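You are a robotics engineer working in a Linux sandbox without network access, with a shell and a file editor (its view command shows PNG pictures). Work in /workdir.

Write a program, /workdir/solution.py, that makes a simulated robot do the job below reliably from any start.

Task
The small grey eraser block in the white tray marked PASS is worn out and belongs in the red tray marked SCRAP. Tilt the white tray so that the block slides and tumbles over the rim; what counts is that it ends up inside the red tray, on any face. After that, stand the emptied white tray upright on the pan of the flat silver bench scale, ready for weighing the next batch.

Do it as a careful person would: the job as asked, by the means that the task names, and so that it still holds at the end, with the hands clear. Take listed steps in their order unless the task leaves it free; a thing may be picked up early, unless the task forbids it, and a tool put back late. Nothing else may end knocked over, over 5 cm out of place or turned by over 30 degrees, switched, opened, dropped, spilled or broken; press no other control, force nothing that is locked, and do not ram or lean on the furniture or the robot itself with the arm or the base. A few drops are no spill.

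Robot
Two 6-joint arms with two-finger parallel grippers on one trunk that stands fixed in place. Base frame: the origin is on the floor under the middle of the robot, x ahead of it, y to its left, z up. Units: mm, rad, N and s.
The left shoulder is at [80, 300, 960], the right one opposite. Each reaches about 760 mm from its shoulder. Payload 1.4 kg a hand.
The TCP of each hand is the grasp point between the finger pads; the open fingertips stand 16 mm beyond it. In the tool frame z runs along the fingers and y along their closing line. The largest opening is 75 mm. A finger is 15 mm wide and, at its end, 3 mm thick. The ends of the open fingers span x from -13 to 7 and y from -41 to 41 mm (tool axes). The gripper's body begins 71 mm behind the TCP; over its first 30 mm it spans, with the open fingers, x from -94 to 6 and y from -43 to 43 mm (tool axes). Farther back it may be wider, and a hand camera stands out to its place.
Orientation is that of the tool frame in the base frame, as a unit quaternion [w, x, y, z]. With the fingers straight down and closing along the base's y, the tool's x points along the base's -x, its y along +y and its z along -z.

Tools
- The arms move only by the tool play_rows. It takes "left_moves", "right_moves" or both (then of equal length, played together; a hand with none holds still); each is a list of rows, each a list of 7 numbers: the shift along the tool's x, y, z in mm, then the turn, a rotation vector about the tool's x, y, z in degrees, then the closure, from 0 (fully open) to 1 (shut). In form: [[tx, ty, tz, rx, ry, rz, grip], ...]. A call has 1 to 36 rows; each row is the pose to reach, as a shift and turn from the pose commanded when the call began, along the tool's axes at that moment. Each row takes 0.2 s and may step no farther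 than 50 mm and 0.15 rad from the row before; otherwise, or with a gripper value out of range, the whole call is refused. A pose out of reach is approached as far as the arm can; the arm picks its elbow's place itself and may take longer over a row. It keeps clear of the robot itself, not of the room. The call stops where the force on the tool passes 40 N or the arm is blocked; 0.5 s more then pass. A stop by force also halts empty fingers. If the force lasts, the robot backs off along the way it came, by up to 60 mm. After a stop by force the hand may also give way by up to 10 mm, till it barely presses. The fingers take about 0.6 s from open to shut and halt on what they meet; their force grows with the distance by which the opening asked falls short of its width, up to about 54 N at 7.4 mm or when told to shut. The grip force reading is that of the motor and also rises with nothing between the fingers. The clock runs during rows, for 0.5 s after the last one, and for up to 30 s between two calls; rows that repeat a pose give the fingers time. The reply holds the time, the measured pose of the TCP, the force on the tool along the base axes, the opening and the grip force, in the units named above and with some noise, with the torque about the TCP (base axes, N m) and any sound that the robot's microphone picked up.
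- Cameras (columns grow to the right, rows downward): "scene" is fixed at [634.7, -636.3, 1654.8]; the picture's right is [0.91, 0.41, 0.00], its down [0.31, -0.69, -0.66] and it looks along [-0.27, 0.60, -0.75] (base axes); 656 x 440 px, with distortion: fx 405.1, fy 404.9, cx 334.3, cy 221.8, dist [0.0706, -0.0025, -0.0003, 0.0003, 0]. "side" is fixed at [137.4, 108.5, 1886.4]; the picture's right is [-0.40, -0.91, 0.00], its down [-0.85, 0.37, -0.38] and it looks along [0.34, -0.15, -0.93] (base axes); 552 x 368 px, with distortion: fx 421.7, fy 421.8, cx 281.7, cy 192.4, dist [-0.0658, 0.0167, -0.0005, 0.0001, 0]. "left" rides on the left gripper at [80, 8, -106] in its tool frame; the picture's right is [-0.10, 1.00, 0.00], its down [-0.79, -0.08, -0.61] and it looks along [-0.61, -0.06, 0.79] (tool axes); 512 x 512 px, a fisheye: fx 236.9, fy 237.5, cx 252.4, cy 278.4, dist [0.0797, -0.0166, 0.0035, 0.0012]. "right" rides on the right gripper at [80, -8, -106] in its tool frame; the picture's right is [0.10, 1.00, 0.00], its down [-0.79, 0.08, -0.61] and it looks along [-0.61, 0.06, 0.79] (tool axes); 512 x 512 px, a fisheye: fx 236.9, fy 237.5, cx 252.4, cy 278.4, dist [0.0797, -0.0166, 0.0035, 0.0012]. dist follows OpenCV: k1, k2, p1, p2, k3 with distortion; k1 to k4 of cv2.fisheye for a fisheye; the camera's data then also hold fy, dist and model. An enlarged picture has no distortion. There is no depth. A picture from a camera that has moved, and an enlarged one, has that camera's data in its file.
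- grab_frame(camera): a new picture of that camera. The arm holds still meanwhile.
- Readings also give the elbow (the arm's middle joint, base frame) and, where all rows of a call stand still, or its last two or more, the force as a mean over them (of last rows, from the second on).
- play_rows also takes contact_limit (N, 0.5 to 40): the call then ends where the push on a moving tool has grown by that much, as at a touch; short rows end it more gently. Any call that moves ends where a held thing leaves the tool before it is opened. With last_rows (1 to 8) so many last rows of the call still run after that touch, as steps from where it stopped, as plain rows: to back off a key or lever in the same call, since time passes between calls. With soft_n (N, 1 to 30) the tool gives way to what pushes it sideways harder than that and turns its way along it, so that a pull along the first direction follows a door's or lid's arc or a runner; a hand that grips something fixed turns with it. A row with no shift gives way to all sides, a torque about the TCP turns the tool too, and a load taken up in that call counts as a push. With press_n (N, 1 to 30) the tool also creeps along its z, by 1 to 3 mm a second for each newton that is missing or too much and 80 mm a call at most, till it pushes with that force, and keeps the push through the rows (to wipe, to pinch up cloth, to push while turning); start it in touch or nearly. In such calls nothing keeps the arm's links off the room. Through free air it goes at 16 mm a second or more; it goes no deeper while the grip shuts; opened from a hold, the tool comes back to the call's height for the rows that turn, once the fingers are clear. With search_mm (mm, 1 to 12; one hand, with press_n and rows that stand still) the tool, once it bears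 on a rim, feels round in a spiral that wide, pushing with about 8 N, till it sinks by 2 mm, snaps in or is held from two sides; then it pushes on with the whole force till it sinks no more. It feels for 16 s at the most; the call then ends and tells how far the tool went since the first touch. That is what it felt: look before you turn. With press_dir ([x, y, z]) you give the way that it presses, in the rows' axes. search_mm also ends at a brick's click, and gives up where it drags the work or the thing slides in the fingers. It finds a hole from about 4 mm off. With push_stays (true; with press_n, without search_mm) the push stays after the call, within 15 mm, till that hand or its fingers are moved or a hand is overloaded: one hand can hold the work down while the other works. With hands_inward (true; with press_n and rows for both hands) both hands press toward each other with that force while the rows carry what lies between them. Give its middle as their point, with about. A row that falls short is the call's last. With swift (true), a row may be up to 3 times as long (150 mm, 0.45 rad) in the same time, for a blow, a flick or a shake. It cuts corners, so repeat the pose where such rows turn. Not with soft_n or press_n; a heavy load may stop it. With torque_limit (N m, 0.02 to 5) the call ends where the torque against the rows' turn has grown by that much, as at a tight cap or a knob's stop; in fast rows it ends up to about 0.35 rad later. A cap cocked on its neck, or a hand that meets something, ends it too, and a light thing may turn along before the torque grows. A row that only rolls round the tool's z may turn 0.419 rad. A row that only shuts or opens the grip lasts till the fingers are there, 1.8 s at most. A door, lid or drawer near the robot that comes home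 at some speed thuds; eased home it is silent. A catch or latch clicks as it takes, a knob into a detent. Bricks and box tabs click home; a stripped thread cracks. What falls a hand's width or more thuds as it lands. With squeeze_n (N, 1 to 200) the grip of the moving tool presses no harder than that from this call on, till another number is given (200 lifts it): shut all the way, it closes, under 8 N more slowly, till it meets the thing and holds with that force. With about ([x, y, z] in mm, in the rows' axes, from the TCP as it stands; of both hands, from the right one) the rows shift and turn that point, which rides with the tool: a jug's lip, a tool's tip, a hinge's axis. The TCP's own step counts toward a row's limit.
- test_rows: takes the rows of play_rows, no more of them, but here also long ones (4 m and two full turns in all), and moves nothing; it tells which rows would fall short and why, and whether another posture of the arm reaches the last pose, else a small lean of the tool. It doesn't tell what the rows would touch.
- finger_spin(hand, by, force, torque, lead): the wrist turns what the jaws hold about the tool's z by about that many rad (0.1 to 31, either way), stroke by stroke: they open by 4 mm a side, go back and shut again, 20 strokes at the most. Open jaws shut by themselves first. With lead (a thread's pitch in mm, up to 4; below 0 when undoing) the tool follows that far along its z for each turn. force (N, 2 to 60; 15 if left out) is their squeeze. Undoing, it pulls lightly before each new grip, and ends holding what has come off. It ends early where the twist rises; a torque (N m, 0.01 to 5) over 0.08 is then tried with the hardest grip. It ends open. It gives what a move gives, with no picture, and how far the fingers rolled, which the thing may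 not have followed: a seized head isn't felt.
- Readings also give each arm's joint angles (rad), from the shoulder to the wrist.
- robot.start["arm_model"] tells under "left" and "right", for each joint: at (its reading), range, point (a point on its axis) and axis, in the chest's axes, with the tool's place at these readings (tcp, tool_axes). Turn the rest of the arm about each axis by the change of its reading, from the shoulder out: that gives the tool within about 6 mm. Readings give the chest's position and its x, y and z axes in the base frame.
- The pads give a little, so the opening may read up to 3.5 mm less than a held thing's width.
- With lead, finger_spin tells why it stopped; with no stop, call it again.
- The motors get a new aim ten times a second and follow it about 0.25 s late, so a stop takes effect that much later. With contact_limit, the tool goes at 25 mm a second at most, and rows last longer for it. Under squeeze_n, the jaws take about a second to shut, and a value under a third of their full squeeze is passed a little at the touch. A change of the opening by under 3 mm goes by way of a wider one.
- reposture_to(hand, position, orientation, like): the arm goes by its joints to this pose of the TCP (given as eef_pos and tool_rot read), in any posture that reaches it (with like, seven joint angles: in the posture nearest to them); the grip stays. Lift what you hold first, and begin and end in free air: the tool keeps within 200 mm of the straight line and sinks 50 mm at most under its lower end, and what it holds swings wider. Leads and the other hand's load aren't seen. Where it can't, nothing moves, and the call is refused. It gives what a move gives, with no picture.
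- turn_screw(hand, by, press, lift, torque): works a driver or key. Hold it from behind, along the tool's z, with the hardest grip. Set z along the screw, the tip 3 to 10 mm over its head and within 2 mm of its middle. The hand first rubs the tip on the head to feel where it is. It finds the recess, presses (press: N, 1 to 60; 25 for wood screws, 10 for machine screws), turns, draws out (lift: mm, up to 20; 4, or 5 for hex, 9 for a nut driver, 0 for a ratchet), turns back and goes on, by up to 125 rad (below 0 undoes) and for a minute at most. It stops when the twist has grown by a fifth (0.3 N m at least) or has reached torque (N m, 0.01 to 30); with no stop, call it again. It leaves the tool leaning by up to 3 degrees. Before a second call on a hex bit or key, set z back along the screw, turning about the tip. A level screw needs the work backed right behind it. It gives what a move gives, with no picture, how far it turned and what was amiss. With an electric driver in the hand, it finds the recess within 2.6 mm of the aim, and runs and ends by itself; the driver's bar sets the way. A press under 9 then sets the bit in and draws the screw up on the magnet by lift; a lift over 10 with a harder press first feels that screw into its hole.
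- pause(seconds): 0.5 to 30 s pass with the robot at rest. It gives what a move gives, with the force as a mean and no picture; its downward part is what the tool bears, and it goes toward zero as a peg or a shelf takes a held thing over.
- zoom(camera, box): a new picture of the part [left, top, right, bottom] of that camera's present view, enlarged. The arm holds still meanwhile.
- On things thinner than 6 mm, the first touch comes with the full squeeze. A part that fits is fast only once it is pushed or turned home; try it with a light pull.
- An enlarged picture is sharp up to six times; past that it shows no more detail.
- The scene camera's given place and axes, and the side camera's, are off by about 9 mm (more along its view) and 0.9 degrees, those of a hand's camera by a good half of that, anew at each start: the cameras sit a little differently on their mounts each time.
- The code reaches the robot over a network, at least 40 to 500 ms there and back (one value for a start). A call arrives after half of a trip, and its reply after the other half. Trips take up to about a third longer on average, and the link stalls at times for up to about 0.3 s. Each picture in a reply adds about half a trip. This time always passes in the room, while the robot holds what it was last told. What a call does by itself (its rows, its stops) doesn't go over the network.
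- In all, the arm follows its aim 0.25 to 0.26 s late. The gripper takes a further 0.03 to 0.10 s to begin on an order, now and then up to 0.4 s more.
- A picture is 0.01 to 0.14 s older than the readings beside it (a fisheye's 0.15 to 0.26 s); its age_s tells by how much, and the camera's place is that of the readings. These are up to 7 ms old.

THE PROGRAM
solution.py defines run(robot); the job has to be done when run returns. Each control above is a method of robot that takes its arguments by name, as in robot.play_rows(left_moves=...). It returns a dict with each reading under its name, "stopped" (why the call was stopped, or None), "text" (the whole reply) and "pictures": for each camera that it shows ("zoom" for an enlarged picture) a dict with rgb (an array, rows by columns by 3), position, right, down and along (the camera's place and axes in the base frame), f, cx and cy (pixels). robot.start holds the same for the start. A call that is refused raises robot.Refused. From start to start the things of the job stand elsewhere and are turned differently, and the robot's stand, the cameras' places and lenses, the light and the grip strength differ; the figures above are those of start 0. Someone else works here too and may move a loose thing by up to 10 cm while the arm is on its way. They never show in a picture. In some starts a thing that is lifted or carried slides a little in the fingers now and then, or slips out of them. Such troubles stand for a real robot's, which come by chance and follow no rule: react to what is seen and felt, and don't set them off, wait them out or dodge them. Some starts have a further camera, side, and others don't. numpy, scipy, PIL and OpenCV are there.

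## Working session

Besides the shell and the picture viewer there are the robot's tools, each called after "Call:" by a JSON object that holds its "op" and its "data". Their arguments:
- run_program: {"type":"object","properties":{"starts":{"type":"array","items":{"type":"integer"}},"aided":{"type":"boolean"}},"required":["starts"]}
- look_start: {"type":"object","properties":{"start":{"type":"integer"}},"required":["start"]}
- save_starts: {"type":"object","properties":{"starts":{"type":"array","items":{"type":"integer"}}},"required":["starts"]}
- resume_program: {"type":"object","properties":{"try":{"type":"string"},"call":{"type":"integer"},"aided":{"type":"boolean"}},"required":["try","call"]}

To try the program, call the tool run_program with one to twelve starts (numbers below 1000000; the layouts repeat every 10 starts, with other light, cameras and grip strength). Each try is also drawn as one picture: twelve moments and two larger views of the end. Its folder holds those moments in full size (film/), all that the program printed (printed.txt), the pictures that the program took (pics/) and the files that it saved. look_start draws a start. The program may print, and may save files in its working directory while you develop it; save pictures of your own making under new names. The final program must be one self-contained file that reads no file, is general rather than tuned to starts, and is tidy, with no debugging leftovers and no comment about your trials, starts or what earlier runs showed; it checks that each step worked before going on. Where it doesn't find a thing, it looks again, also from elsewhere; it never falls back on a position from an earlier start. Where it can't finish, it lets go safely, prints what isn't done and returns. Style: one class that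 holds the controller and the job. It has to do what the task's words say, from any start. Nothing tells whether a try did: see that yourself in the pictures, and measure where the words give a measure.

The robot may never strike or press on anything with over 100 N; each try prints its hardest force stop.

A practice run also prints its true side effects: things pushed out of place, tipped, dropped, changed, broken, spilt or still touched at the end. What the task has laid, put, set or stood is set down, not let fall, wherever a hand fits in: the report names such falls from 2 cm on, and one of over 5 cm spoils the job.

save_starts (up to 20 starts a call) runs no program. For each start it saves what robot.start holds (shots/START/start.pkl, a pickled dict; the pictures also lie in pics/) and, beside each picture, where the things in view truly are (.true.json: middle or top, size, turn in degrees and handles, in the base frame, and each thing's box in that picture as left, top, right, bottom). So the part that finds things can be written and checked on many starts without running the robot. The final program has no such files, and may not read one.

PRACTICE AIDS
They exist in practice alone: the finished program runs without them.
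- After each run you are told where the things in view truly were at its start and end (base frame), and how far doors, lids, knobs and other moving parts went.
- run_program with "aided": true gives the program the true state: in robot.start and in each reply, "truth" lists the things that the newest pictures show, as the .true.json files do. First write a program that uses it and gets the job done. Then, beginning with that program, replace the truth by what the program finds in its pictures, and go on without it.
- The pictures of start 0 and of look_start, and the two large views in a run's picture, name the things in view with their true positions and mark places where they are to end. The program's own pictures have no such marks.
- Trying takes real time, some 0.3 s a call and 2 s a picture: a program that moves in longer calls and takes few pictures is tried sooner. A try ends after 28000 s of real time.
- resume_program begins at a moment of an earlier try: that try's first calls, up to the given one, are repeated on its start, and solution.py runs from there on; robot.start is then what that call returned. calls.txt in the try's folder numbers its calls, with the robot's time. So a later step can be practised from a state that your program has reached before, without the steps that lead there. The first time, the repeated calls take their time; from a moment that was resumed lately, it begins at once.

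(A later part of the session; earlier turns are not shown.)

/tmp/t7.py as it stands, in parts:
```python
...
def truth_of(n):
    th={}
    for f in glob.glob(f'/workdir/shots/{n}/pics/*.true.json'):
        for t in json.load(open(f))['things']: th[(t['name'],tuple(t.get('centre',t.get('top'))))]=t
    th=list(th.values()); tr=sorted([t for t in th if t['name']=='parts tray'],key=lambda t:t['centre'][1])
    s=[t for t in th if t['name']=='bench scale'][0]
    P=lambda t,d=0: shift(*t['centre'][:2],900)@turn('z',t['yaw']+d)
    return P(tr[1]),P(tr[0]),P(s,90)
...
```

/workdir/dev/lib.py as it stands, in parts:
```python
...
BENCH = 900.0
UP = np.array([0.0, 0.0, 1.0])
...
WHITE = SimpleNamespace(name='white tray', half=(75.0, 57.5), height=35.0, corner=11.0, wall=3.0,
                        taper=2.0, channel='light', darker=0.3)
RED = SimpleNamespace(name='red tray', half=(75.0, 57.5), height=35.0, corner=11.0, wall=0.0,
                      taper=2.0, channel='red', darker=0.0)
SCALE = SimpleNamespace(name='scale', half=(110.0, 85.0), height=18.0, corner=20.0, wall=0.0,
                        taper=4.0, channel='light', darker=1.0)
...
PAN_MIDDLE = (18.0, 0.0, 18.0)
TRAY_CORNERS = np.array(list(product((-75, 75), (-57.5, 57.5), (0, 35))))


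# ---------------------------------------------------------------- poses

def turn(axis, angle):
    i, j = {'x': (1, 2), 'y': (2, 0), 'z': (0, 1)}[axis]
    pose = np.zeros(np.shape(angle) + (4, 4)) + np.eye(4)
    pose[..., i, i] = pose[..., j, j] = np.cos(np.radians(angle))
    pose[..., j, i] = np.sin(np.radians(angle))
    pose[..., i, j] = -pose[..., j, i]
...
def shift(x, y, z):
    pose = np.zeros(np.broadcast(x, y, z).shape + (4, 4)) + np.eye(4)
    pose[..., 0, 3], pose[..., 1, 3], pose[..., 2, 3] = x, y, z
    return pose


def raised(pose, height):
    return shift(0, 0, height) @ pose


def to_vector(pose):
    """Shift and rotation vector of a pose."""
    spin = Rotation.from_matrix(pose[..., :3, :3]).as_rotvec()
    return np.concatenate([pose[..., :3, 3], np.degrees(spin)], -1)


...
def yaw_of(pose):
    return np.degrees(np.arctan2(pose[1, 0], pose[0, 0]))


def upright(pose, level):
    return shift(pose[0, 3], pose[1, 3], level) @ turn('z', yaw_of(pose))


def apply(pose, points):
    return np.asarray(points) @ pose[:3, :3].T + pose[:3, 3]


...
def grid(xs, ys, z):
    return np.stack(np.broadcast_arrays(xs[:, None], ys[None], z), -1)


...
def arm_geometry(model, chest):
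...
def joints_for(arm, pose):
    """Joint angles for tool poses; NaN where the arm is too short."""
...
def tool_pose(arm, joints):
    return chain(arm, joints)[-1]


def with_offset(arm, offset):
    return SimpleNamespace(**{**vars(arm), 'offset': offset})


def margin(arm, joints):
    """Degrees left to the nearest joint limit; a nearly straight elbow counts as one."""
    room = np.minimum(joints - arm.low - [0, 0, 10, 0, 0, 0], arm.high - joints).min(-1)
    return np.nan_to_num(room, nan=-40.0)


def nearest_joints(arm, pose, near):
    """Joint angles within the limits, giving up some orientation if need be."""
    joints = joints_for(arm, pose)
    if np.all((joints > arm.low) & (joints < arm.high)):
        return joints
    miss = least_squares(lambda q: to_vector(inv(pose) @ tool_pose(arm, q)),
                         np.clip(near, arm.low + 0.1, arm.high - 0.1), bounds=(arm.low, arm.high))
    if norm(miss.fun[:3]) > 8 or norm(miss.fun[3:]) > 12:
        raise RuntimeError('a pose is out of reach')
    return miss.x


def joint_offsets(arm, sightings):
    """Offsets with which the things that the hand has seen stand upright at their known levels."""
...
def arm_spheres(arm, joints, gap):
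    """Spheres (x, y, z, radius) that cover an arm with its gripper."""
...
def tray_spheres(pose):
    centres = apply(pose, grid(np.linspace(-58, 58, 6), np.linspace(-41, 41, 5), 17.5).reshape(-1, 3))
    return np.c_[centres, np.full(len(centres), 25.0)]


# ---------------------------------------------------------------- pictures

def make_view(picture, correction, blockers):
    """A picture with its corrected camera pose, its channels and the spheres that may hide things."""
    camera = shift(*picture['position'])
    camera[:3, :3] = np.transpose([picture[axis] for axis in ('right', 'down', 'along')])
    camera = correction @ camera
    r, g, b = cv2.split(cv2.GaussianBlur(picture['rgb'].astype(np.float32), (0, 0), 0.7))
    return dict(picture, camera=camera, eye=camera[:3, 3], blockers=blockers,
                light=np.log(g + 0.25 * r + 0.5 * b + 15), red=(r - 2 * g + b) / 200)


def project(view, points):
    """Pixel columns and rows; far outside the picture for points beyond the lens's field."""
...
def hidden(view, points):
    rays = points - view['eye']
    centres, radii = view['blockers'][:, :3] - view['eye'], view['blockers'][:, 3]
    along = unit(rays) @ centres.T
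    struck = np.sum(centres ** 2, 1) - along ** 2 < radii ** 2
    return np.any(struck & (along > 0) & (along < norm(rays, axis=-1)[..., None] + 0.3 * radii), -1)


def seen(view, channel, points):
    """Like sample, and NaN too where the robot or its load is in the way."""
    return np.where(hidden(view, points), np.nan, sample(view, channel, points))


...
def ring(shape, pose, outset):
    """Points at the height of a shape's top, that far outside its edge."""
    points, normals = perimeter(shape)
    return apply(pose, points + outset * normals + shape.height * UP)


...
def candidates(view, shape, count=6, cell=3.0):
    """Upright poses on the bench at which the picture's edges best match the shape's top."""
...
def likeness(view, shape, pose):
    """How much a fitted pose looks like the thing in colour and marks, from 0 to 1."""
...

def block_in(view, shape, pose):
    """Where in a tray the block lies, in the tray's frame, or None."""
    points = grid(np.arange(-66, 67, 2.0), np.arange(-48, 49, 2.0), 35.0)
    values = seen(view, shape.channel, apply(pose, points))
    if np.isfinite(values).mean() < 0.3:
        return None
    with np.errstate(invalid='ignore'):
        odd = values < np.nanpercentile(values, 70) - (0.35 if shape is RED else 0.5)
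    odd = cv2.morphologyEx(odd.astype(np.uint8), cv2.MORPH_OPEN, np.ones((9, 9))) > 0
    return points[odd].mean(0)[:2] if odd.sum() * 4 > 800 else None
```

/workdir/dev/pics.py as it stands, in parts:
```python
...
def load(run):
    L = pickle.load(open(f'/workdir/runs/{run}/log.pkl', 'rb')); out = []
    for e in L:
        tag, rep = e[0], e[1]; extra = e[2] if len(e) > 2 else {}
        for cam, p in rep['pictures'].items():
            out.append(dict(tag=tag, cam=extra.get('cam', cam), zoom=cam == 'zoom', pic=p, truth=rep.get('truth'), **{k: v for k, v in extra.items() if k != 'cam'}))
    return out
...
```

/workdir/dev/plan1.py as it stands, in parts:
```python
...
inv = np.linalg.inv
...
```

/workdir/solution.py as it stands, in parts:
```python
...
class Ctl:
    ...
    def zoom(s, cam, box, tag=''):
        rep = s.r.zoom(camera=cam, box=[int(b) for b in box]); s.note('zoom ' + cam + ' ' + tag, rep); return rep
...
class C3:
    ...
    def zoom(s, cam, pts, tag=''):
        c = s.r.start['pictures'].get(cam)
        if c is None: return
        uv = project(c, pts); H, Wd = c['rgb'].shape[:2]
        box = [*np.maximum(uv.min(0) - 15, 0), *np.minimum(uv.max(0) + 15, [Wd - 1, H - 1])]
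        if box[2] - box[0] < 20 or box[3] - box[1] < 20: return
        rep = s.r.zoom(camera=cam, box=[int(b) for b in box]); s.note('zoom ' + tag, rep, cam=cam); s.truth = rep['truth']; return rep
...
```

```bash
cd /workdir && cat > dev/plan.py <<'EOF'


# ---------------------------------------------------------------- planning

# Stages of the pour: tilt, how far the low rim lies ahead of the place's middle, and the height of
# the tray's lowest corner. The wrist can't lift a level tray high, so it is first tilted over its
# own place; the block stays behind the rim up to a tilt of about 113 degrees.
TILT_OVER_PLACE = ((0, 75, 30), (10, 57, 30), (20, 38, 30), (30, 20, 30), (40, 20, 32), (55, 20, 50), (70, 20, 72))
TILT_OVER_RED = ((80, 60, 78), (92, -45, 76), (104, -45, 68), (112, -45, 62), (120, -45, 60), (128, -45, 60))


def grasp_pose(quarter, side, along, lean):
    """The tool's pose in the tray's frame when it pinches a wall, with the camera trailing low."""
    across = side * (WHITE.half[1 - quarter % 2] - 1.5)
    return turn('z', 90 * quarter) @ shift(along, across, 26) @ turn('y', 180 - lean)


def tilt_path(arm, start, grasp, legs, block_y=0.0):
    """Best joint angles for the stages of the legs, given as (place, stages), and their cost.

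    The tray may yaw and roll to keep the wrist off its limits; dynamic programming picks how.
    """
    yaw = yaw_of(tool_pose(arm, start) @ inv(grasp) @ turn('y', -90) @ turn('z', -90) @ turn('x', 0)) if False else None
    tray = tool_pose(arm, start) @ inv(grasp)
    heading = yaw_of(tray @ turn('z', 90)) - 90
    yaws, rolls = (a.ravel() for a in np.meshgrid(heading + np.arange(-72, 73, 4), np.arange(-28, 29, 4)))
    forward = turn('z', yaws)[:, :2, 0]
    layers, links, cost = [start[None]], [], np.zeros(1)
    for place, stages in legs:
        for tilt, ahead, height in stages:
            poses = turn('z', yaws) @ turn('x', rolls) @ turn('y', tilt)
            poses[:, :2, 3] = place[:2, 3] + ahead * forward - (poses[:, :3, :3] @ [75, block_y, 35])[:, :2]
            poses[:, 2, 3] = BENCH + height - (poses[:, 2, :3] @ TRAY_CORNERS.T).min(1)
            joints = joints_for(arm, poses @ grasp)
            room = margin(arm, joints)
            own = np.maximum(8 - room, 0) ** 2 + 20 * np.minimum(room, 0) ** 2
            own += rolls ** 2 * (0.1 if 40 < tilt < 100 else 0.3)
            joints = np.nan_to_num(joints)
            totals = cost + 0.03 * np.sum((joints[:, None] - layers[-1]) ** 2, -1)
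            layers.append(joints)
            links.append(totals.argmin(1))
            cost = totals.min(1) + own
    path, index = [], cost.argmin()
    for joints, link in zip(layers[:0:-1], links[::-1]):
        path.insert(0, joints[index])
        index = link[index]
    return np.array(path), cost.min()
EOF
sed -i '/if False else None/d' dev/plan.py
cat > /tmp/t8.py <<'EOF'
exec(open('/tmp/t7.py').read().split("if __name__")[0]); exec(open('/workdir/dev/plan.py').read())
np.set_printoptions(precision=0)
for n in (0,2,3,4,5,6,7,8,9):
    st=pickle.load(open(f'/workdir/shots/{n}/start.pkl','rb')); W,R,S=truth_of(n)
    for h in ('left','right'):
        arm=arm_geometry(st['arm_model'][h],np.array(st['chest position']))
        for q,s in product((0,2),(1,-1)):
            X=W@turn('z',90*q); g=grasp_pose(0,s,-42,40)
            m=margin(arm,joints_for(arm,raised(X,np.array([0,30,70]))@g))
            if m.min()<-3: continue
            t0=time.time(); P,c=tilt_path(arm,joints_for(arm,raised(X,30)@g),g,[(X,TILT_OVER_PLACE),(R,TILT_OVER_RED)])
            T=tool_pose(arm,P)@inv(g)
            print(n,h,q,s,m,round(c),margin(arm,P),f'{time.time()-t0:.2f}')
            print('     yaw',np.array([yaw_of(t@turn('z',90))-90 for t in T]),'roll',np.degrees(np.arcsin(T[:,2,1])),P[-3],P[-1])
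EOF
python3 /tmp/t8.py
```

```text
0 left 0 -1 [36. 30. 20.] 206460 [ 24.  17.  11.   8.   8.   8.   7. -22. -22. -22. -22. -22. -22.] 0.15
     yaw [ -94.  -90.  -94.  -98. -114. -134. -142. -204. -187.    2.    8.   14.   23.] roll [ 0.  0.  4.  8. 12. 12.  8. 78. 88. 86. 79. 65. 60.] [-63.   0.   0.   0.  72.  79.] [-65.   0.   0.   0.  88.  60.]
0 right 2 1 [40. 34. 23.] 432 [29. 17.  8.  7.  6. 13. 10.  7.  8. 12. 15.  7. -1.] 0.13
     yaw [-266. -270. -270. -258. -242. -226. -210. -238. -246. -246. -246. -246. -246.] roll [  0.  -0.  -4. -12. -16. -20. -16.   0.  -0.   0.  -0.   0.  -0.] [  20.  -66.   77.   68.  -72. -102.] [ 24. -61.  83.  63. -88. -94.]
2 left 0 -1 [39. 33. 24.] 206473 [ 28.  18.  12.   6.   3.   9.   6. -22. -22. -22. -22. -25. -26.] 0.13
     yaw [ -94.  -90.  -90.  -94. -110. -130. -150. -200. -185. -177. -171. -165. -155.] roll [-0. -0.  4.  8. 12. 16.  8. 73. 69. 58. 52. 38. 37.] [-58.   0.   0.   0.  68. 128.] [-61.   0.   0.   0.  87. 143.]
2 right 2 1 [39. 33. 24.] 361 [28. 18. 12.  6.  3.  6.  7.  7. 10. 13. 15.  7. -1.] 0.13
     yaw [-266.   90.   90. -266. -250. -234. -218. -246. -250. -250. -250. -250. -250.] roll [ -0.   0.  -4.  -8. -12. -16. -12.  -8.  -4.  -0.   0.   0.   0.] [  16.  -51.   53.   77.  -72. -102.] [  20.  -49.   65.   63.  -88. -102.]
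3 left 0 -1 [39. 33. 24.] 45433 [ 28.  18.  12.   6.   3.   7.   7. -22.  -7.   6.   8.   2. -19.] 0.13
     yaw [ -94.  -90.  -90.  -94. -110. -126. -142. -206. -162. -162. -162. -162. -162.] roll [ 0.  0.  4.  8. 12. 16. 12. 81. 28. 28. 28. 24. 28.] [-64. -35.  32.  47.  67. 109.] [-67. -29.  42.   4.  84. 136.]
3 right 2 1 [39. 33. 24.] 1007 [28. 18. 12.  6.  3.  9. 15.  8. 14. 16. 14.  8. -4.] 0.13
     yaw [-266.   90.   90. -266. -250. -230. -218. -230. -242. -242. -242. -242. -238.] roll [ -0.  -0.  -4.  -8. -12. -16. -16.  -0.  -0.   0.   0.  -8. -28.] [ 31. -69.  81.  87. -72. -81.] [ 35. -61.  90. 104. -88. -18.]
5 left 0 -1 [30. 23.  9.] 206642 [ 18.  12.   9.   4.   3.   8.   9. -22. -22. -22. -22. -22. -22.] 0.13
     yaw [ -94.  -90.  -98. -102. -118. -130. -150. -212.  -16.   -7.   -1.    7.   15.] roll [-0.  4. 12. 16. 20. 24. 20. 90. 84. 76. 67. 66. 63.] [-72.   0.   0.   0.  71.  67.] [-73.   0.   0.   0.  88.  63.]
5 right 2 1 [31. 25. 16.] 1531 [25. 19. 11.  7. 10.  8. 10.  8. 11.  6.  7.  6. -6.] 0.13
     yaw [  90.   86.   82.   82. -258. -238. -222. -254. -266. -262. -262. -262. -262.] roll [ -0.  -0.  -0.  -4. -12. -12.  -8.   0.  -4.   0.   0.  -4. -28.] [   2.  -77.   92.   57.  -71. -110.] [   6.  -79.  121.  -13.  -86. -123.]
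6 left 0 -1 [30. 23.  9.] 206641 [ 18.  12.   9.   4.   3.   8.   9. -22. -22. -22. -22. -22. -22.] 0.13
     yaw [ -94.  -90.  -98. -102. -118. -130. -150. -211.  -14.   -6.   -0.    7.   15.] roll [ 0.  4. 12. 16. 20. 24. 20. 89. 86. 78. 68. 67. 68.] [-71.   0.   0.   0.  71.  68.] [-73.   0.   0.   0.  88.  68.]
6 right 2 1 [31. 25. 16.] 320 [25. 18. 11.  7. 10.  8. 14.  8. 16. 16.  8.  7. -1.] 0.13
     yaw [  90.   86.   82.   82. -258. -238. -226. -234. -246. -242. -238. -238. -238.] roll [  0.  -0.   0.  -4. -12. -12. -12.  -0.  -4.  -0.   0.   0.  -0.] [  26.  -93.  109.   56.  -71. -109.] [  31.  -87.  119.   40.  -88. -108.]
7 left 0 -1 [40. 34. 23.] 206508 [ 29.  17.   8.   7.   6.  11.  11. -22. -22. -22. -22. -22. -22.] 0.13
     yaw [ -94.  -90.  -90. -102. -114. -130. -146. -209. -193. -184. -177. -170. -163.] roll [-0.  0.  4. 12. 16. 20. 16. 87. 85. 79. 79. 78. 56.] [-69.   0.   0.   0.  72. 101.] [-71.   0.   0.   0.  88. 124.]
7 right 2 1 [36. 30. 20.] 950 [24. 17. 11.  8.  8.  7. 10.  8. 11.  7.  8.  7. -3.] 0.12
     yaw [-266.   90. -266. -262. -246. -226. -218. -246. -258. -254. -254. -254. -254.] roll [ -0.  -0.  -4.  -8. -12. -12. -12.  -0.  -4.   0.   0.  -4. -28.] [  10.  -78.   92.   57.  -71. -109.] [  14.  -79.  121.  -10.  -87. -120.]
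8 left 0 -1 [39. 33. 24.] 206468 [ 28.  18.  12.   6.   3.   9.   6. -22. -22. -22. -22. -22. -22.] 0.13
     yaw [ -94.  -90.  -90.  -94. -110. -130. -150. -202. -185. -176. -169. -163. -155.] roll [-0. -0.  4.  8. 12. 16.  8. 76. 78. 80. 81. 81. 72.] [-61.   0.   0.   0.  72.  99.] [-63.   0.   0.   0.  88. 108.]
8 right 2 1 [39. 33. 24.] 355 [28. 18. 12.  6.  3.  9. 11. 11.  9. 13. 15.  7. -1.] 0.13
     yaw [-266.   90. -270. -266. -250. -230. -214. -238. -246. -246. -246. -246. -246.] roll [  0.  -0.  -4.  -8. -12. -16. -12.  -4.  -4.  -0.  -0.  -0.  -0.] [  20.  -61.   70.   71.  -72. -102.] [ 24. -56.  76.  66. -88. -94.]
9 left 0 -1 [46. 40. 31.] 70214 [ 35.  22.  14.   9.   9.   8.   5.  -3.  12.   9.  -1. -22. -22.] 0.13
     yaw [ -94.  -94.  -98. -106. -122. -138. -146. -162. -162. -162. -162.    0.    7.] roll [ 0.  0.  4.  8. 12. 12.  8. 28. 28. 28. 28. 49. 23.] [-75. -31.  21.  82.  73.  80.] [-77.   0.   0.   0.  84.  23.]
9 right 2 1 [46. 40. 31.] 393 [35. 22. 14.  9.  9.  8. 11.  5. 11. 11. 15.  7. -1.] 0.13
     yaw [-266. -266. -262. -254. -238. -222. -210. -222. -242. -238. -234. -230. -226.] roll [  0.   0.  -4.  -8. -12. -12. -12.  -0.  -4.   0.   0.  -0.   4.] [ 39. -94. 110.  85. -72. -79.] [ 44. -94. 123.  70. -88. -85.]
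```

```bash
cd /workdir && sed -i 's/, (120, -45, 60), (128, -45, 60))/, (120, -45, 60))/' dev/plan.py && cat >> dev/plan.py <<'EOF'


def carry_poses(start, goal):
    """Tray poses from above the start to above the goal."""
    way = np.linspace(0, 1, 5)
    spin = (yaw_of(goal) - yaw_of(start) + 180) % 360 - 180
    x, y = np.linspace(start[:2, 3], goal[:2, 3], len(way)).T
    return shift(x, y, BENCH + CARRY_HEIGHT) @ turn('z', yaw_of(start) + way * spin)


def pan_pose(scale):
    """Where the tray is to stand: in the middle of the pan, lengthwise across the scale."""
    return scale @ shift(*PAN_MIDDLE) @ turn('z', 90)


def covers(shape, pose, points, outset=0.0):
    return np.all(np.abs(apply(inv(pose), points)[..., :2]) < np.add(shape.half, outset), -1)
EOF
cat > dev/job.py <<'EOF'


# ---------------------------------------------------------------- the job

class TrayJob:
    def __init__(self, robot):
        self.robot = robot
        chest = np.array(robot.start['chest position'])
        self.arms = {hand: arm_geometry(robot.start['arm_model'][hand], chest) for hand in ('left', 'right')}
        self.fixed_cameras = [name for name in ('scene', 'side') if name in robot.start['pictures']]
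        self.reported, self.joints, self.gap = {}, {}, {}
        self.note(robot.start)
        self.aim = dict(self.joints)
        self.closure = {hand: 0.0 for hand in self.arms}
        self.sightings = {hand: [] for hand in self.arms}
        self.places, self.views = {}, {}
        self.load = None
        self.least_margin = 4.0

    # ------------------------------------------------------------ moving

    def note(self, reply):
        for hand, arm in self.arms.items():
            pose = shift(*reply[f'{hand}_eef_pos'])
            pose[:3, :3] = Rotation.from_quat(np.roll(reply[f'{hand}_tool_rot'], -1)).as_matrix()
            self.reported[hand] = pose
            self.joints[hand] = joints_for(with_offset(arm, 0), pose)
            self.gap[hand] = reply[f'{hand}_finger_gap']

    def tool(self, hand):
        return tool_pose(self.arms[hand], self.joints[hand])

    def move(self, hand, path, speed=150.0, spin=28.0, dwell=0):
        """Drive the joints through the path, at most that many mm and degrees a second."""
        arm = with_offset(self.arms[hand], 0)
        steps = [self.aim[hand]]
        for joints in np.clip(path, arm.low, arm.high):
            poses = tool_pose(arm, np.linspace(steps[-1], joints, 21))
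            rates = norm(to_vector(inv(poses[:-1]) @ poses[1:]).reshape(20, 2, 3), axis=2).max(0) * 20
            count = int(max(rates / [speed, spin]) / ROW_TIME) + 1
            steps += list(np.linspace(steps[-1], joints, count + 1)[1:])
        steps = np.array(steps[1:] + steps[-1:] * dwell)
        for batch in np.split(steps, range(36, len(steps), 36)):
            rows = to_vector(inv(tool_pose(arm, self.aim[hand])) @ tool_pose(arm, batch))
            rows = [[*row, self.closure[hand]] for row in rows.tolist()]
            reply = self.robot.play_rows(**{f'{hand}_moves': rows})
            self.note(reply)
            self.aim[hand] = batch[-1]
            trouble = reply['stopped'] or next((key for key in reply if 'out of reach' in key), None)
            if trouble:
                self.aim[hand] = self.joints[hand]
                raise RuntimeError(f'the {hand} arm stopped: {trouble}')

    def move_tool(self, hand, poses, **pace):
        path = [self.aim[hand]]
        for pose in poses:
            path.append(nearest_joints(self.arms[hand], pose, path[-1]))
        self.move(hand, path[1:], **pace)

    def settle(self, hand, pose, tries=3, speed=50.0):
        """Go to a pose nearby, making up for what the soft joints trail behind their aim."""
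        goal = nearest_joints(self.arms[hand], pose, self.joints[hand])
        for _ in range(tries):
            self.move(hand, [self.aim[hand] + goal - self.joints[hand]], speed=speed)
            if norm(self.tool(hand)[:3, 3] - pose[:3, 3]) < 2.5:
                break

    def set_fingers(self, hand, closure):
        self.closure[hand] = closure
        self.move(hand, [self.aim[hand]], dwell=2)

    def park(self, hand, posture=PARKED):
        """Rise clear of the bench, then take the posture."""
        tool = self.tool(hand)
        for height in (CLEAR_HEIGHT, CLEAR_HEIGHT - 15, CLEAR_HEIGHT - 30):
            joints = joints_for(self.arms[hand], raised(tool, height - tool[2, 3]))
            if height > tool[2, 3] and margin(self.arms[hand], joints) > -10:
                self.move(hand, [joints], speed=100.0)
                break
        posture = np.multiply(posture, [1 if hand == 'left' else -1, 1, 1, 1, 1, 1])
        if np.abs(self.aim[hand] - posture).max() > 0.1:
            self.move(hand, [posture])

    # ------------------------------------------------------------ looking

    def look(self, camera, box=None):
        if box is None:
            picture = self.robot.grab_frame(camera=camera)['pictures'][camera]
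        else:
            picture = self.robot.zoom(camera=camera, box=box)['pictures']['zoom']
        correction = self.tool(camera) @ inv(self.reported[camera]) if camera in self.arms else np.eye(4)
        blockers = [arm_spheres(arm, self.joints[hand], self.gap[hand]) for hand, arm in self.arms.items()]
        return make_view(picture, correction, np.vstack(blockers))

    def past_load(self, view):
        """The view, with what the held tray hides marked as hidden."""
        if not self.load:
            return view
        tray = self.tool(self.load.hand) @ inv(self.load.grasp)
        return dict(view, blockers=np.vstack([view['blockers'], tray_spheres(tray)]))

    def find(self, camera, view, shape):
        """Search a whole picture for a thing and confirm it in an enlargement; note its place."""
        doubt = np.array([8, 8, 12, 1, 1, 4.0]) if camera in self.fixed_cameras else np.array([8, 8, 12, 3, 3, 4.0])
        ranked = sorted((recognise(view, shape, guess, guess, doubt, 16) for guess in candidates(view, shape)),
                        key=lambda found: -found[1])
        for guess, score in ranked[:2]:
            pixels = project(view, ring(shape, guess, 30))
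            box = np.clip([pixels.min(0), pixels.max(0)], 0, view['light'].shape[::-1])
            if score < 0.04 or np.any(box[1] - box[0] < 20):
                continue
            close = self.past_load(self.look(camera, box.astype(int).ravel().tolist()))
            pose, score = recognise(close, shape, guess, guess, doubt, 12)
            if score > 0.3:
                top, level = apply(pose, shape.height * UP), self.level_under(shape, pose)
                top += (top - close['eye']) * (level + shape.height - top[2]) / (top[2] - close['eye'][2])
                self.places[shape.name] = shift(*top[:2], level) @ turn('z', yaw_of(pose))
                self.views[shape.name] = SimpleNamespace(whole=view, close=close, pose=pose)
                return True
        return False

    def level_under(self, shape, pose):
        scale = self.places.get(SCALE.name)
        on_scale = shape is WHITE and scale is not None and covers(SCALE, scale, pose[:3, 3])
        return BENCH + SCALE.height * on_scale

    def survey(self):
        """Find the scale and both trays; for what isn't seen, move the arms and use their cameras."""
        missing = [SCALE, RED, WHITE]
        for posture in (PARKED, *LOOKOUTS):
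            for hand in self.arms:
                self.park(hand, posture)
            for camera in self.fixed_cameras + list(self.arms) * (posture is not PARKED):
                view = self.look(camera)
                missing = [shape for shape in missing if not self.find(camera, view, shape)]
                if not missing:
                    return
        raise RuntimeError('not found: ' + ', '.join(shape.name for shape in missing))

    def block_in(self, shape):
        found = self.views[shape.name]
        return block_in(found.close, shape, found.pose)

    def sight(self, hand, shape, guess, doubt):
        """A thing's pose by the hand's camera, or None; each sighting also calibrates that arm."""
        arm, tool = self.arms[hand], self.tool(hand)
        wrist = shift(*apply(tool, -arm.hand))
        pose, score = recognise(self.past_load(self.look(hand)), shape, guess, wrist, np.repeat(doubt, 3),
                                3 * doubt[0] + 8)
        if score < 0.3:
            return None
        in_tool = inv(tool) @ pose
        self.sightings[hand].append((self.joints[hand], in_tool, self.level_under(shape, pose)))
        arm.offset = joint_offsets(arm, self.sightings[hand])
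        return self.tool(hand) @ in_tool

    def sight_goal(self, shape):
        """The red tray or the scale as the loaded hand sees it; if it was moved, search anew."""
        hand = self.load.hand
        for camera in (None, hand, *self.fixed_cameras):
            if camera is None or self.find(camera, self.past_load(self.look(camera)), shape):
                pose = self.sight(hand, shape, self.places[shape.name], (13.0, 2.5))
                if pose is not None:
                    self.places[shape.name] = upright(pose, BENCH)
                    return pose
        raise RuntimeError(f'the {shape.name} is not in view')

    def check_load(self):
        """Make sure that the tray is still held, and measure how it sits in the fingers."""
        hand = self.load.hand
        if not holds_wall(self.gap[hand]):
            raise RuntimeError('the tray has left the fingers')
        tool = self.tool(hand)
        pose, support = fit(self.look(hand), WHITE, tool @ inv(self.load.grasp), tool,
                            np.array([5, 2, 5, 1.5, 7, 1.5]), 24)
        if support < 0.3:
            raise RuntimeError('the tray does not sit in the fingers as it should')
        self.load.grasp = inv(pose) @ tool

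    # ------------------------------------------------------------ handling the white tray

    def pick(self, hand, tray, grasp):
        """Pinch a wall of the tray and lift it; return where it stood."""
        self.closure[hand] = AJAR
        self.move_tool(hand, [raised(tray, LOOK_HEIGHT) @ grasp])
        for doubt, height in (((14.0, 3.5), 36), ((4.0, 1.5), 0)):
            tray = self.sight(hand, WHITE, tray, doubt)
            if tray is None:
                raise RuntimeError('the white tray is not where it was')
            self.settle(hand, tray @ shift(0, 0, height) @ grasp)
        self.set_fingers(hand, SHUT)
        if not holds_wall(self.gap[hand]):
            raise RuntimeError("the fingers missed the tray's wall")
        self.load = SimpleNamespace(hand=hand, grasp=grasp, place=tray, trail=[])
        self.settle(hand, raised(tray, 30) @ grasp, tries=1)
        self.check_load()
        return tray

    def put(self, place):
        """Stand the held tray on the place, let go and rise."""
        hand = self.load.hand
        self.move_tool(hand, [raised(place, 30) @ self.load.grasp], speed=60.0)
        self.check_load()
        self.settle(hand, raised(place, 14) @ self.load.grasp)
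        self.settle(hand, raised(place, -2) @ self.load.grasp, tries=2, speed=30.0)
        self.release(hand)

    def release(self, hand):
        self.set_fingers(hand, AJAR)
        self.load = None
        self.settle(hand, raised(self.tool(hand), 40), tries=1)
        self.park(hand)

    def follow(self, path, **pace):
        """Move the loaded arm, keeping the way back."""
        self.load.trail += [self.aim[self.load.hand], *path[:-1]]
        self.move(self.load.hand, path, **pace)

    def go_back(self, keep=0):
        way, self.load.trail = self.load.trail[keep:], self.load.trail[:keep]
        if way:
            self.move(self.load.hand, way[::-1], speed=110.0, spin=22.0)

    def pour(self, hand, tray, grasp):
        arm = self.arms[hand]
        place = self.pick(hand, tray, grasp)
        legs = [(place, TILT_OVER_PLACE), (self.places[RED.name], TILT_OVER_RED)]
        path, _ = tilt_path(arm, self.aim[hand], self.load.grasp, legs)
        path = path[:len(TILT_OVER_PLACE)]
        self.follow(path, speed=100.0, spin=20.0)
        sliding = tool_pose(arm, path[3:5].mean(0)) @ inv(self.load.grasp)
        block_y = np.clip(40 * sliding[2, 1] / sliding[2, 0], -30, 30)

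        self.check_load()
        red = self.sight_goal(RED)
        path, _ = tilt_path(arm, self.aim[hand], self.load.grasp, [(red, TILT_OVER_RED)], block_y)
        self.follow(path[:2], speed=100.0, spin=20.0)
        way_back = len(self.load.trail)
        self.check_load()
        seen_red = self.sight(hand, RED, red, (4.0, 1.0))
        path, _ = tilt_path(arm, self.aim[hand], self.load.grasp, [(red, TILT_OVER_RED[2:])], block_y)
        self.settle(hand, tool_pose(arm, path[0]), tries=2)
        lag = self.aim[hand] - self.joints[hand]
        last = path[-1].copy()
        last[4] = 90 * np.sign(last[4])
        self.look(hand)
        self.move(hand, [*path[1:], last] + lag, spin=8.0, dwell=4)
        self.look(hand)
        self.move_tool(hand, [raised(tool_pose(arm, path[0]), 20)])
        self.go_back()
        self.put(place)

    def carry(self, hand, tray, grasp, goal, onto_scale):
        place = self.pick(hand, tray, grasp)
        if not onto_scale:
            goal = upright(place @ inv(tray) @ goal, BENCH)
        arm = self.arms[hand]
        path = [nearest_joints(arm, pose @ self.load.grasp, self.aim[hand]) for pose in carry_poses(place, goal)]
        self.follow(path, speed=100.0, spin=20.0)
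        if onto_scale:
            self.check_load()
            pan = pan_pose(self.sight_goal(SCALE))
            goal = pan @ turn('z', 180 * (pan[:3, 0] @ goal[:3, 0] < 0))
        self.put(goal)

    # ------------------------------------------------------------ choosing how

    def plan_pour(self, tray, least_margin):
        """Hand, tray frame with x to the pouring end, and grasp; None if no arm can do it from there."""
        plans = []
        for (hand, arm), spin, side in product(self.arms.items(), (0, 180), (1, -1)):
            start, grasp = tray @ turn('z', spin), grasp_pose(0, side, -42, 40)
            joints = joints_for(arm, raised(start, [0, 30, LOOK_HEIGHT]) @ grasp)
            if margin(arm, joints).min() > least_margin:
                legs = [(start, TILT_OVER_PLACE), (self.places[RED.name], TILT_OVER_RED)]
                path, cost = tilt_path(arm, joints[1], grasp, legs)
                if margin(arm, path).min() > least_margin / 2 - 4:
                    plans.append((cost, hand, start, grasp))
        return min(plans, key=lambda plan: plan[0])[1:] if plans else None

    def plan_carry(self, tray, goal):
        """Hand, tray, grasp and goal for moving the tray level; None if no arm can."""
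        plans = []
        for end in (goal, goal @ turn('z', 180)):
            poses = np.array([tray, raised(tray, LOOK_HEIGHT), *carry_poses(tray, end), end, raised(end, 45)])
            for (hand, arm), quarter, side, lean in product(self.arms.items(), range(4), (1, -1), (10, 20, 30, 40)):
                grasp = grasp_pose(quarter, side, -10, lean)
                room = margin(arm, joints_for(arm, poses @ grasp)).min()
                if room > self.least_margin:
                    plans.append((min(room, 20) - 0.1 * lean + 5 * (quarter % 2), hand, tray, grasp, end))
        return max(plans, key=lambda plan: plan[0])[1:] if plans else None

    def free_places(self):
        """Clear places on the bench near the white tray, the nearest first."""
        tray, view = self.places[WHITE.name], self.views[WHITE.name].whole
        footprint = grid(np.arange(-84, 85, 4.0), np.arange(-66, 67, 4.0), 0.0)
        view = dict(view, blockers=np.vstack([view['blockers'], tray_spheres(tray)]))
        places = []
        for dx, dy, spin in product(range(-90, 91, 15), range(-150, 151, 15), range(-90, 90, 15)):
            place = shift(dx, dy, 0) @ upright(tray, BENCH) @ turn('z', spin)
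            places.append((np.hypot(dx, dy) + abs(spin), place))
        for _, place in sorted(places, key=lambda entry: entry[0]):
            points = apply(place, footprint)
            if not any(covers(shape, self.places[shape.name], points, 10).any() for shape in (RED, SCALE)):
                edges = np.hypot(*np.gradient(seen(view, 'light', points)))
                if np.sum(np.nan_to_num(edges) > 0.08) < 15:
                    yield place

    # ------------------------------------------------------------ the steps

    def empty_tray(self):
        tray = self.places[WHITE.name]
        plan = self.plan_pour(tray, self.least_margin)
        if plan:
            return self.pour(*plan)
        for place in self.free_places():
            plan = self.plan_pour(place, self.least_margin + 8) and self.plan_carry(tray, place)
            if plan:
                return self.carry(*plan, onto_scale=False)
        raise RuntimeError('no way to pour is within reach')

    def weigh_tray(self):
        plan = self.plan_carry(self.places[WHITE.name], pan_pose(self.places[SCALE.name]))
        if not plan:
            raise RuntimeError('the scale is out of reach')
        self.carry(*plan, onto_scale=True)

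    def tray_on_pan(self):
        off = inv(pan_pose(self.places[SCALE.name])) @ self.places[WHITE.name]
        return norm(off[:2, 3]) < 14 and abs(off[0, 1]) < 0.2

    def recover(self):
        if self.load and holds_wall(self.gap[self.load.hand]):
            self.go_back()
            self.put(self.load.place)
        for hand in self.arms:
            if self.closure[hand] == SHUT:
                self.release(hand)
            self.park(hand)

    def run(self):
        for _ in range(5):
            try:
                self.survey()
                if self.block_in(RED) is None:
                    self.empty_tray()
                elif not self.tray_on_pan():
                    self.weigh_tray()
                else:
                    print('Done.')
                    return
            except RuntimeError as trouble:
                print(f'Trouble: {trouble}.')
                self.recover()
        print('Not done.')


def run(robot):
    TrayJob(robot).run()
EOF
python3 - <<'EOF'
s=open('/workdir/dev/lib.py').read()
s=s.replace('''TRAY_CORNERS = np.array(list(product((-75, 75), (-57.5, 57.5), (0, 35))))
''','''TRAY_CORNERS = np.array(list(product((-75, 75), (-57.5, 57.5), (0, 35))))

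ROW_TIME = 0.2
AJAR, SHUT = 0.5, 1.0
LOOK_HEIGHT, CARRY_HEIGHT = 70.0, 50.0
CLEAR_HEIGHT = BENCH + 90.0
# Postures of the left arm, mirrored for the right: out of the cameras' way, and for looking around.
PARKED = (15, -132, 102, 70, 0, 0)
LOOKOUTS = ((-12, -110, 80, 75, 0, 0), (50, -125, 95, 75, -40, 0))
''')
s=s.replace('''def block_in(view''','''def recognise(view, shape, guess, pivot, doubt, reach):
    """Fit a thing, either end first; return its pose and how sure the find is."""
    pose, support = fit(view, shape, guess, pivot, doubt, reach)
    pose = max(pose, pose @ turn('z', 180), key=lambda end: likeness(view, shape, end)) if shape is SCALE else pose
    return pose, support * likeness(view, shape, pose)


def block_in(view''')
open('/workdir/dev/lib.py','w').write(s)
EOF
cat >> dev/plan.py <<'EOF'


def holds_wall(gap):
    return 0.7 < gap < 7.0
EOF
cat > dev/log.py <<'EOF'


# ---- DEV LOGGING
import pickle, time as _time, traceback, inspect
np.set_printoptions(precision=1, suppress=True, linewidth=170)
LOG = []; STATE = {}
_fit, _run = fit, run
def _slim(view):
    return {k: v for k, v in view.items() if k not in ('light', 'red')}
def _where():
    return '<'.join(f.function for f in inspect.stack()[2:7] if f.function not in ('run', 'recognise', '<genexpr>', '<listcomp>', '_job'))
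def fit(view, shape, guess, pivot, doubt, reach):
    pose, support = _fit(view, shape, guess, pivot, doubt, reach)
    w = _where()
    if view['rgb'].shape[0] not in (440, 368) or 'dist' not in view or view.get('dist') is None:
        lk = max(likeness(view, shape, pose), likeness(view, shape, pose @ turn('z', 180)))
        LOG.append(dict(kind='fit', where=w, view=_slim(view), shape=shape.name, guess=guess, pivot=pivot, doubt=doubt, reach=reach, pose=pose, support=support, like=lk, truth=STATE.get('truth'), t=STATE.get('t')))
        d = to_vector(pose @ inv(guess))[3:]
        LOG.append(dict(kind='text', text=f"{STATE.get('t')} fit {shape.name} {w} sup {support:.2f} like {lk:.2f} at {pose[:3,3]} moved {pose[:3,3]-guess[:3,3]} {d}"))
    return pose, support
class Proxy:
    def __init__(s, robot): s._r = robot; s.start = robot.start; s.Refused = robot.Refused
    def __getattr__(s, name):
        def call(**kw):
            rep = getattr(s._r, name)(**kw); w = _where()
            if 'truth' in rep and rep['pictures']: STATE['truth'] = rep['truth']
            if 'time' in rep:
                STATE['t'] = rep['time']; h = kw.get('hand') or ('left' if 'left_moves' in kw else 'right')
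                extra = [l for l in rep['text'].split('\n') if not l.startswith(('time', 'left_', 'right_', 'chest', 'left joints allow', 'right joints allow', 'truth'))]
                LOG.append(dict(kind='text', text=f"{rep['time']} {name} {w} {h} n={len(kw.get(h + '_moves', []))} at {rep[h + '_eef_pos']} F {rep[h + '_wrist_force']} gap {rep[h + '_finger_gap']} {rep[h + '_finger_force']} {extra or ''}"))
            for k, p in rep['pictures'].items():
                LOG.append(dict(kind='pic', where=w, cam=kw.get('camera'), zoom=k == 'zoom', pic=p, truth=rep.get('truth'), t=STATE.get('t')))
                tr = [(t['name'][:5], t['centre'], t['yaw'], t['tilt']) for t in rep.get('truth', []) if t['name'] in ('deck eraser block', 'parts tray', 'bench scale')]
                LOG.append(dict(kind='text', text=f"   pic {kw.get('camera')} {k} {w} {tr or ''}"))
            return rep
        return call
def run(robot):
    job = TrayJob(Proxy(robot)); t0 = _time.process_time()
    import builtins
    def _print(*a): builtins.print(STATE.get('t'), *a); LOG.append(dict(kind='text', text='PRINT ' + ' '.join(map(str, a))))
    globals()['print'] = _print
    try: job.run()
    finally:
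        builtins.print('offsets', [a.offset for a in job.arms.values()], 'cpu', round(_time.process_time() - t0))
        pickle.dump(dict(start=robot.start, log=LOG, sightings=job.sightings), open('log.pkl', 'wb'))
        open('trace.txt', 'w').write('\n'.join(e['text'] for e in LOG if e['kind'] == 'text') + '\n')
EOF
cat > dev/build.sh <<'EOF'
#!/bin/bash
cd /workdir; cat dev/lib.py dev/plan.py dev/job.py > dev/clean.py
if [ "$1" = final ]; then cp dev/clean.py solution.py; else cat dev/clean.py dev/log.py > solution.py; fi
python3 -c "import ast;ast.parse(open('solution.py').read())"; wc -l solution.py
EOF
chmod +x dev/build.sh; dev/build.sh
```

```text
892 solution.py
```

Call:
{"op": "run_program", "data": {"starts": [0], "aided": true}}

```text
start 0: the program ran to its end; ended at 206 s after 164 calls; force stops 0; side effects: none; picture: runs/009_start0/film.png
truly, at the start (base frame, mm): deck eraser block middle [500.0, 50.0, 921.0], turned -90.0 degrees; parts tray middle [542.0, -292.0, 917.0], turned -110.0 degrees; parts tray middle [500.0, 50.0, 917.0], turned -90.0 degrees; bench scale pan top [508.0, 280.0, 918.0], turned -90.0 degrees; bench scale tare button middle [404.0, 225.0, 919.0], slid to -0.0 (shut 0.0, open 2.0); bench scale middle [490.0, 280.0, 909.0], turned -90.0 degrees; suction cup middle [660.0, -110.0, 920.0], turned 10.0 degrees; torn suction cup middle [700.0, -180.0, 920.0], turned 10.0 degrees; dust roller middle [710.0, 449.0, 912.0], turned -90.0 degrees; test coupon middle [710.0, 150.0, 901.0], turned -82.0 degrees
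truly, at the end (base frame, mm): deck eraser block middle [540.0, -290.0, 921.0], turned 112.0 degrees; parts tray middle [542.0, -292.0, 917.0], turned -110.0 degrees; parts tray middle [514.0, 70.0, 917.0], turned -94.0 degrees; bench scale pan top [508.0, 280.0, 918.0], turned -90.0 degrees; bench scale tare button middle [404.0, 225.0, 919.0], slid to -0.0 (shut 0.0, open 2.0); bench scale middle [490.0, 280.0, 909.0], turned -90.0 degrees
truly, parts that move: bench scale tare button slides from 0 (shut) to 2 (open) mm: -0 at the start, -0 to -0 on the way, -0 at the end; exposure timer turns from 0 (shut) to 180 (open) degrees: 0 at the start, 0 to 0 on the way, 0 at the end; exposure box start button slides from 0 (shut) to 4 (open) mm: -0 at the start, -0 to -0 on the way, -0 at the end; dust roller drum turns from 0 (shut) to 360 (open) degrees: -0 at the start, -0 to -0 on the way, -0 at the end; main switch turns from 0 (shut) to 90 (open) degrees: 90 at the start, 90 to 90 on the way, 90 at the end; number pad ok key slides from 0 (shut) to 2 (open) mm: -0 at the start, -0 to -0 on the way, -0 at the end; number pad clear key slides from 0 (shut) to 2 (open) mm: -0 at the start, -0 to -0 on the way, -0 at the end
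86.3 Trouble: the scale is not in view.
123.5 Trouble: the left arm stopped: stopped in row 8 (left hand): the held thing left the tool; the commanded pose is now the measured one.
149.1 Trouble: the scale is not in view.
186.3 Trouble: the scale is not in view.
205.5 Not done.
offsets [array([-0. ,  1. ,  0.6, -1. ,  1.6,  0.4]), array([-0. ,  0.4,  0.5,  4.2, -4.3, -3.2])] cpu 25
```

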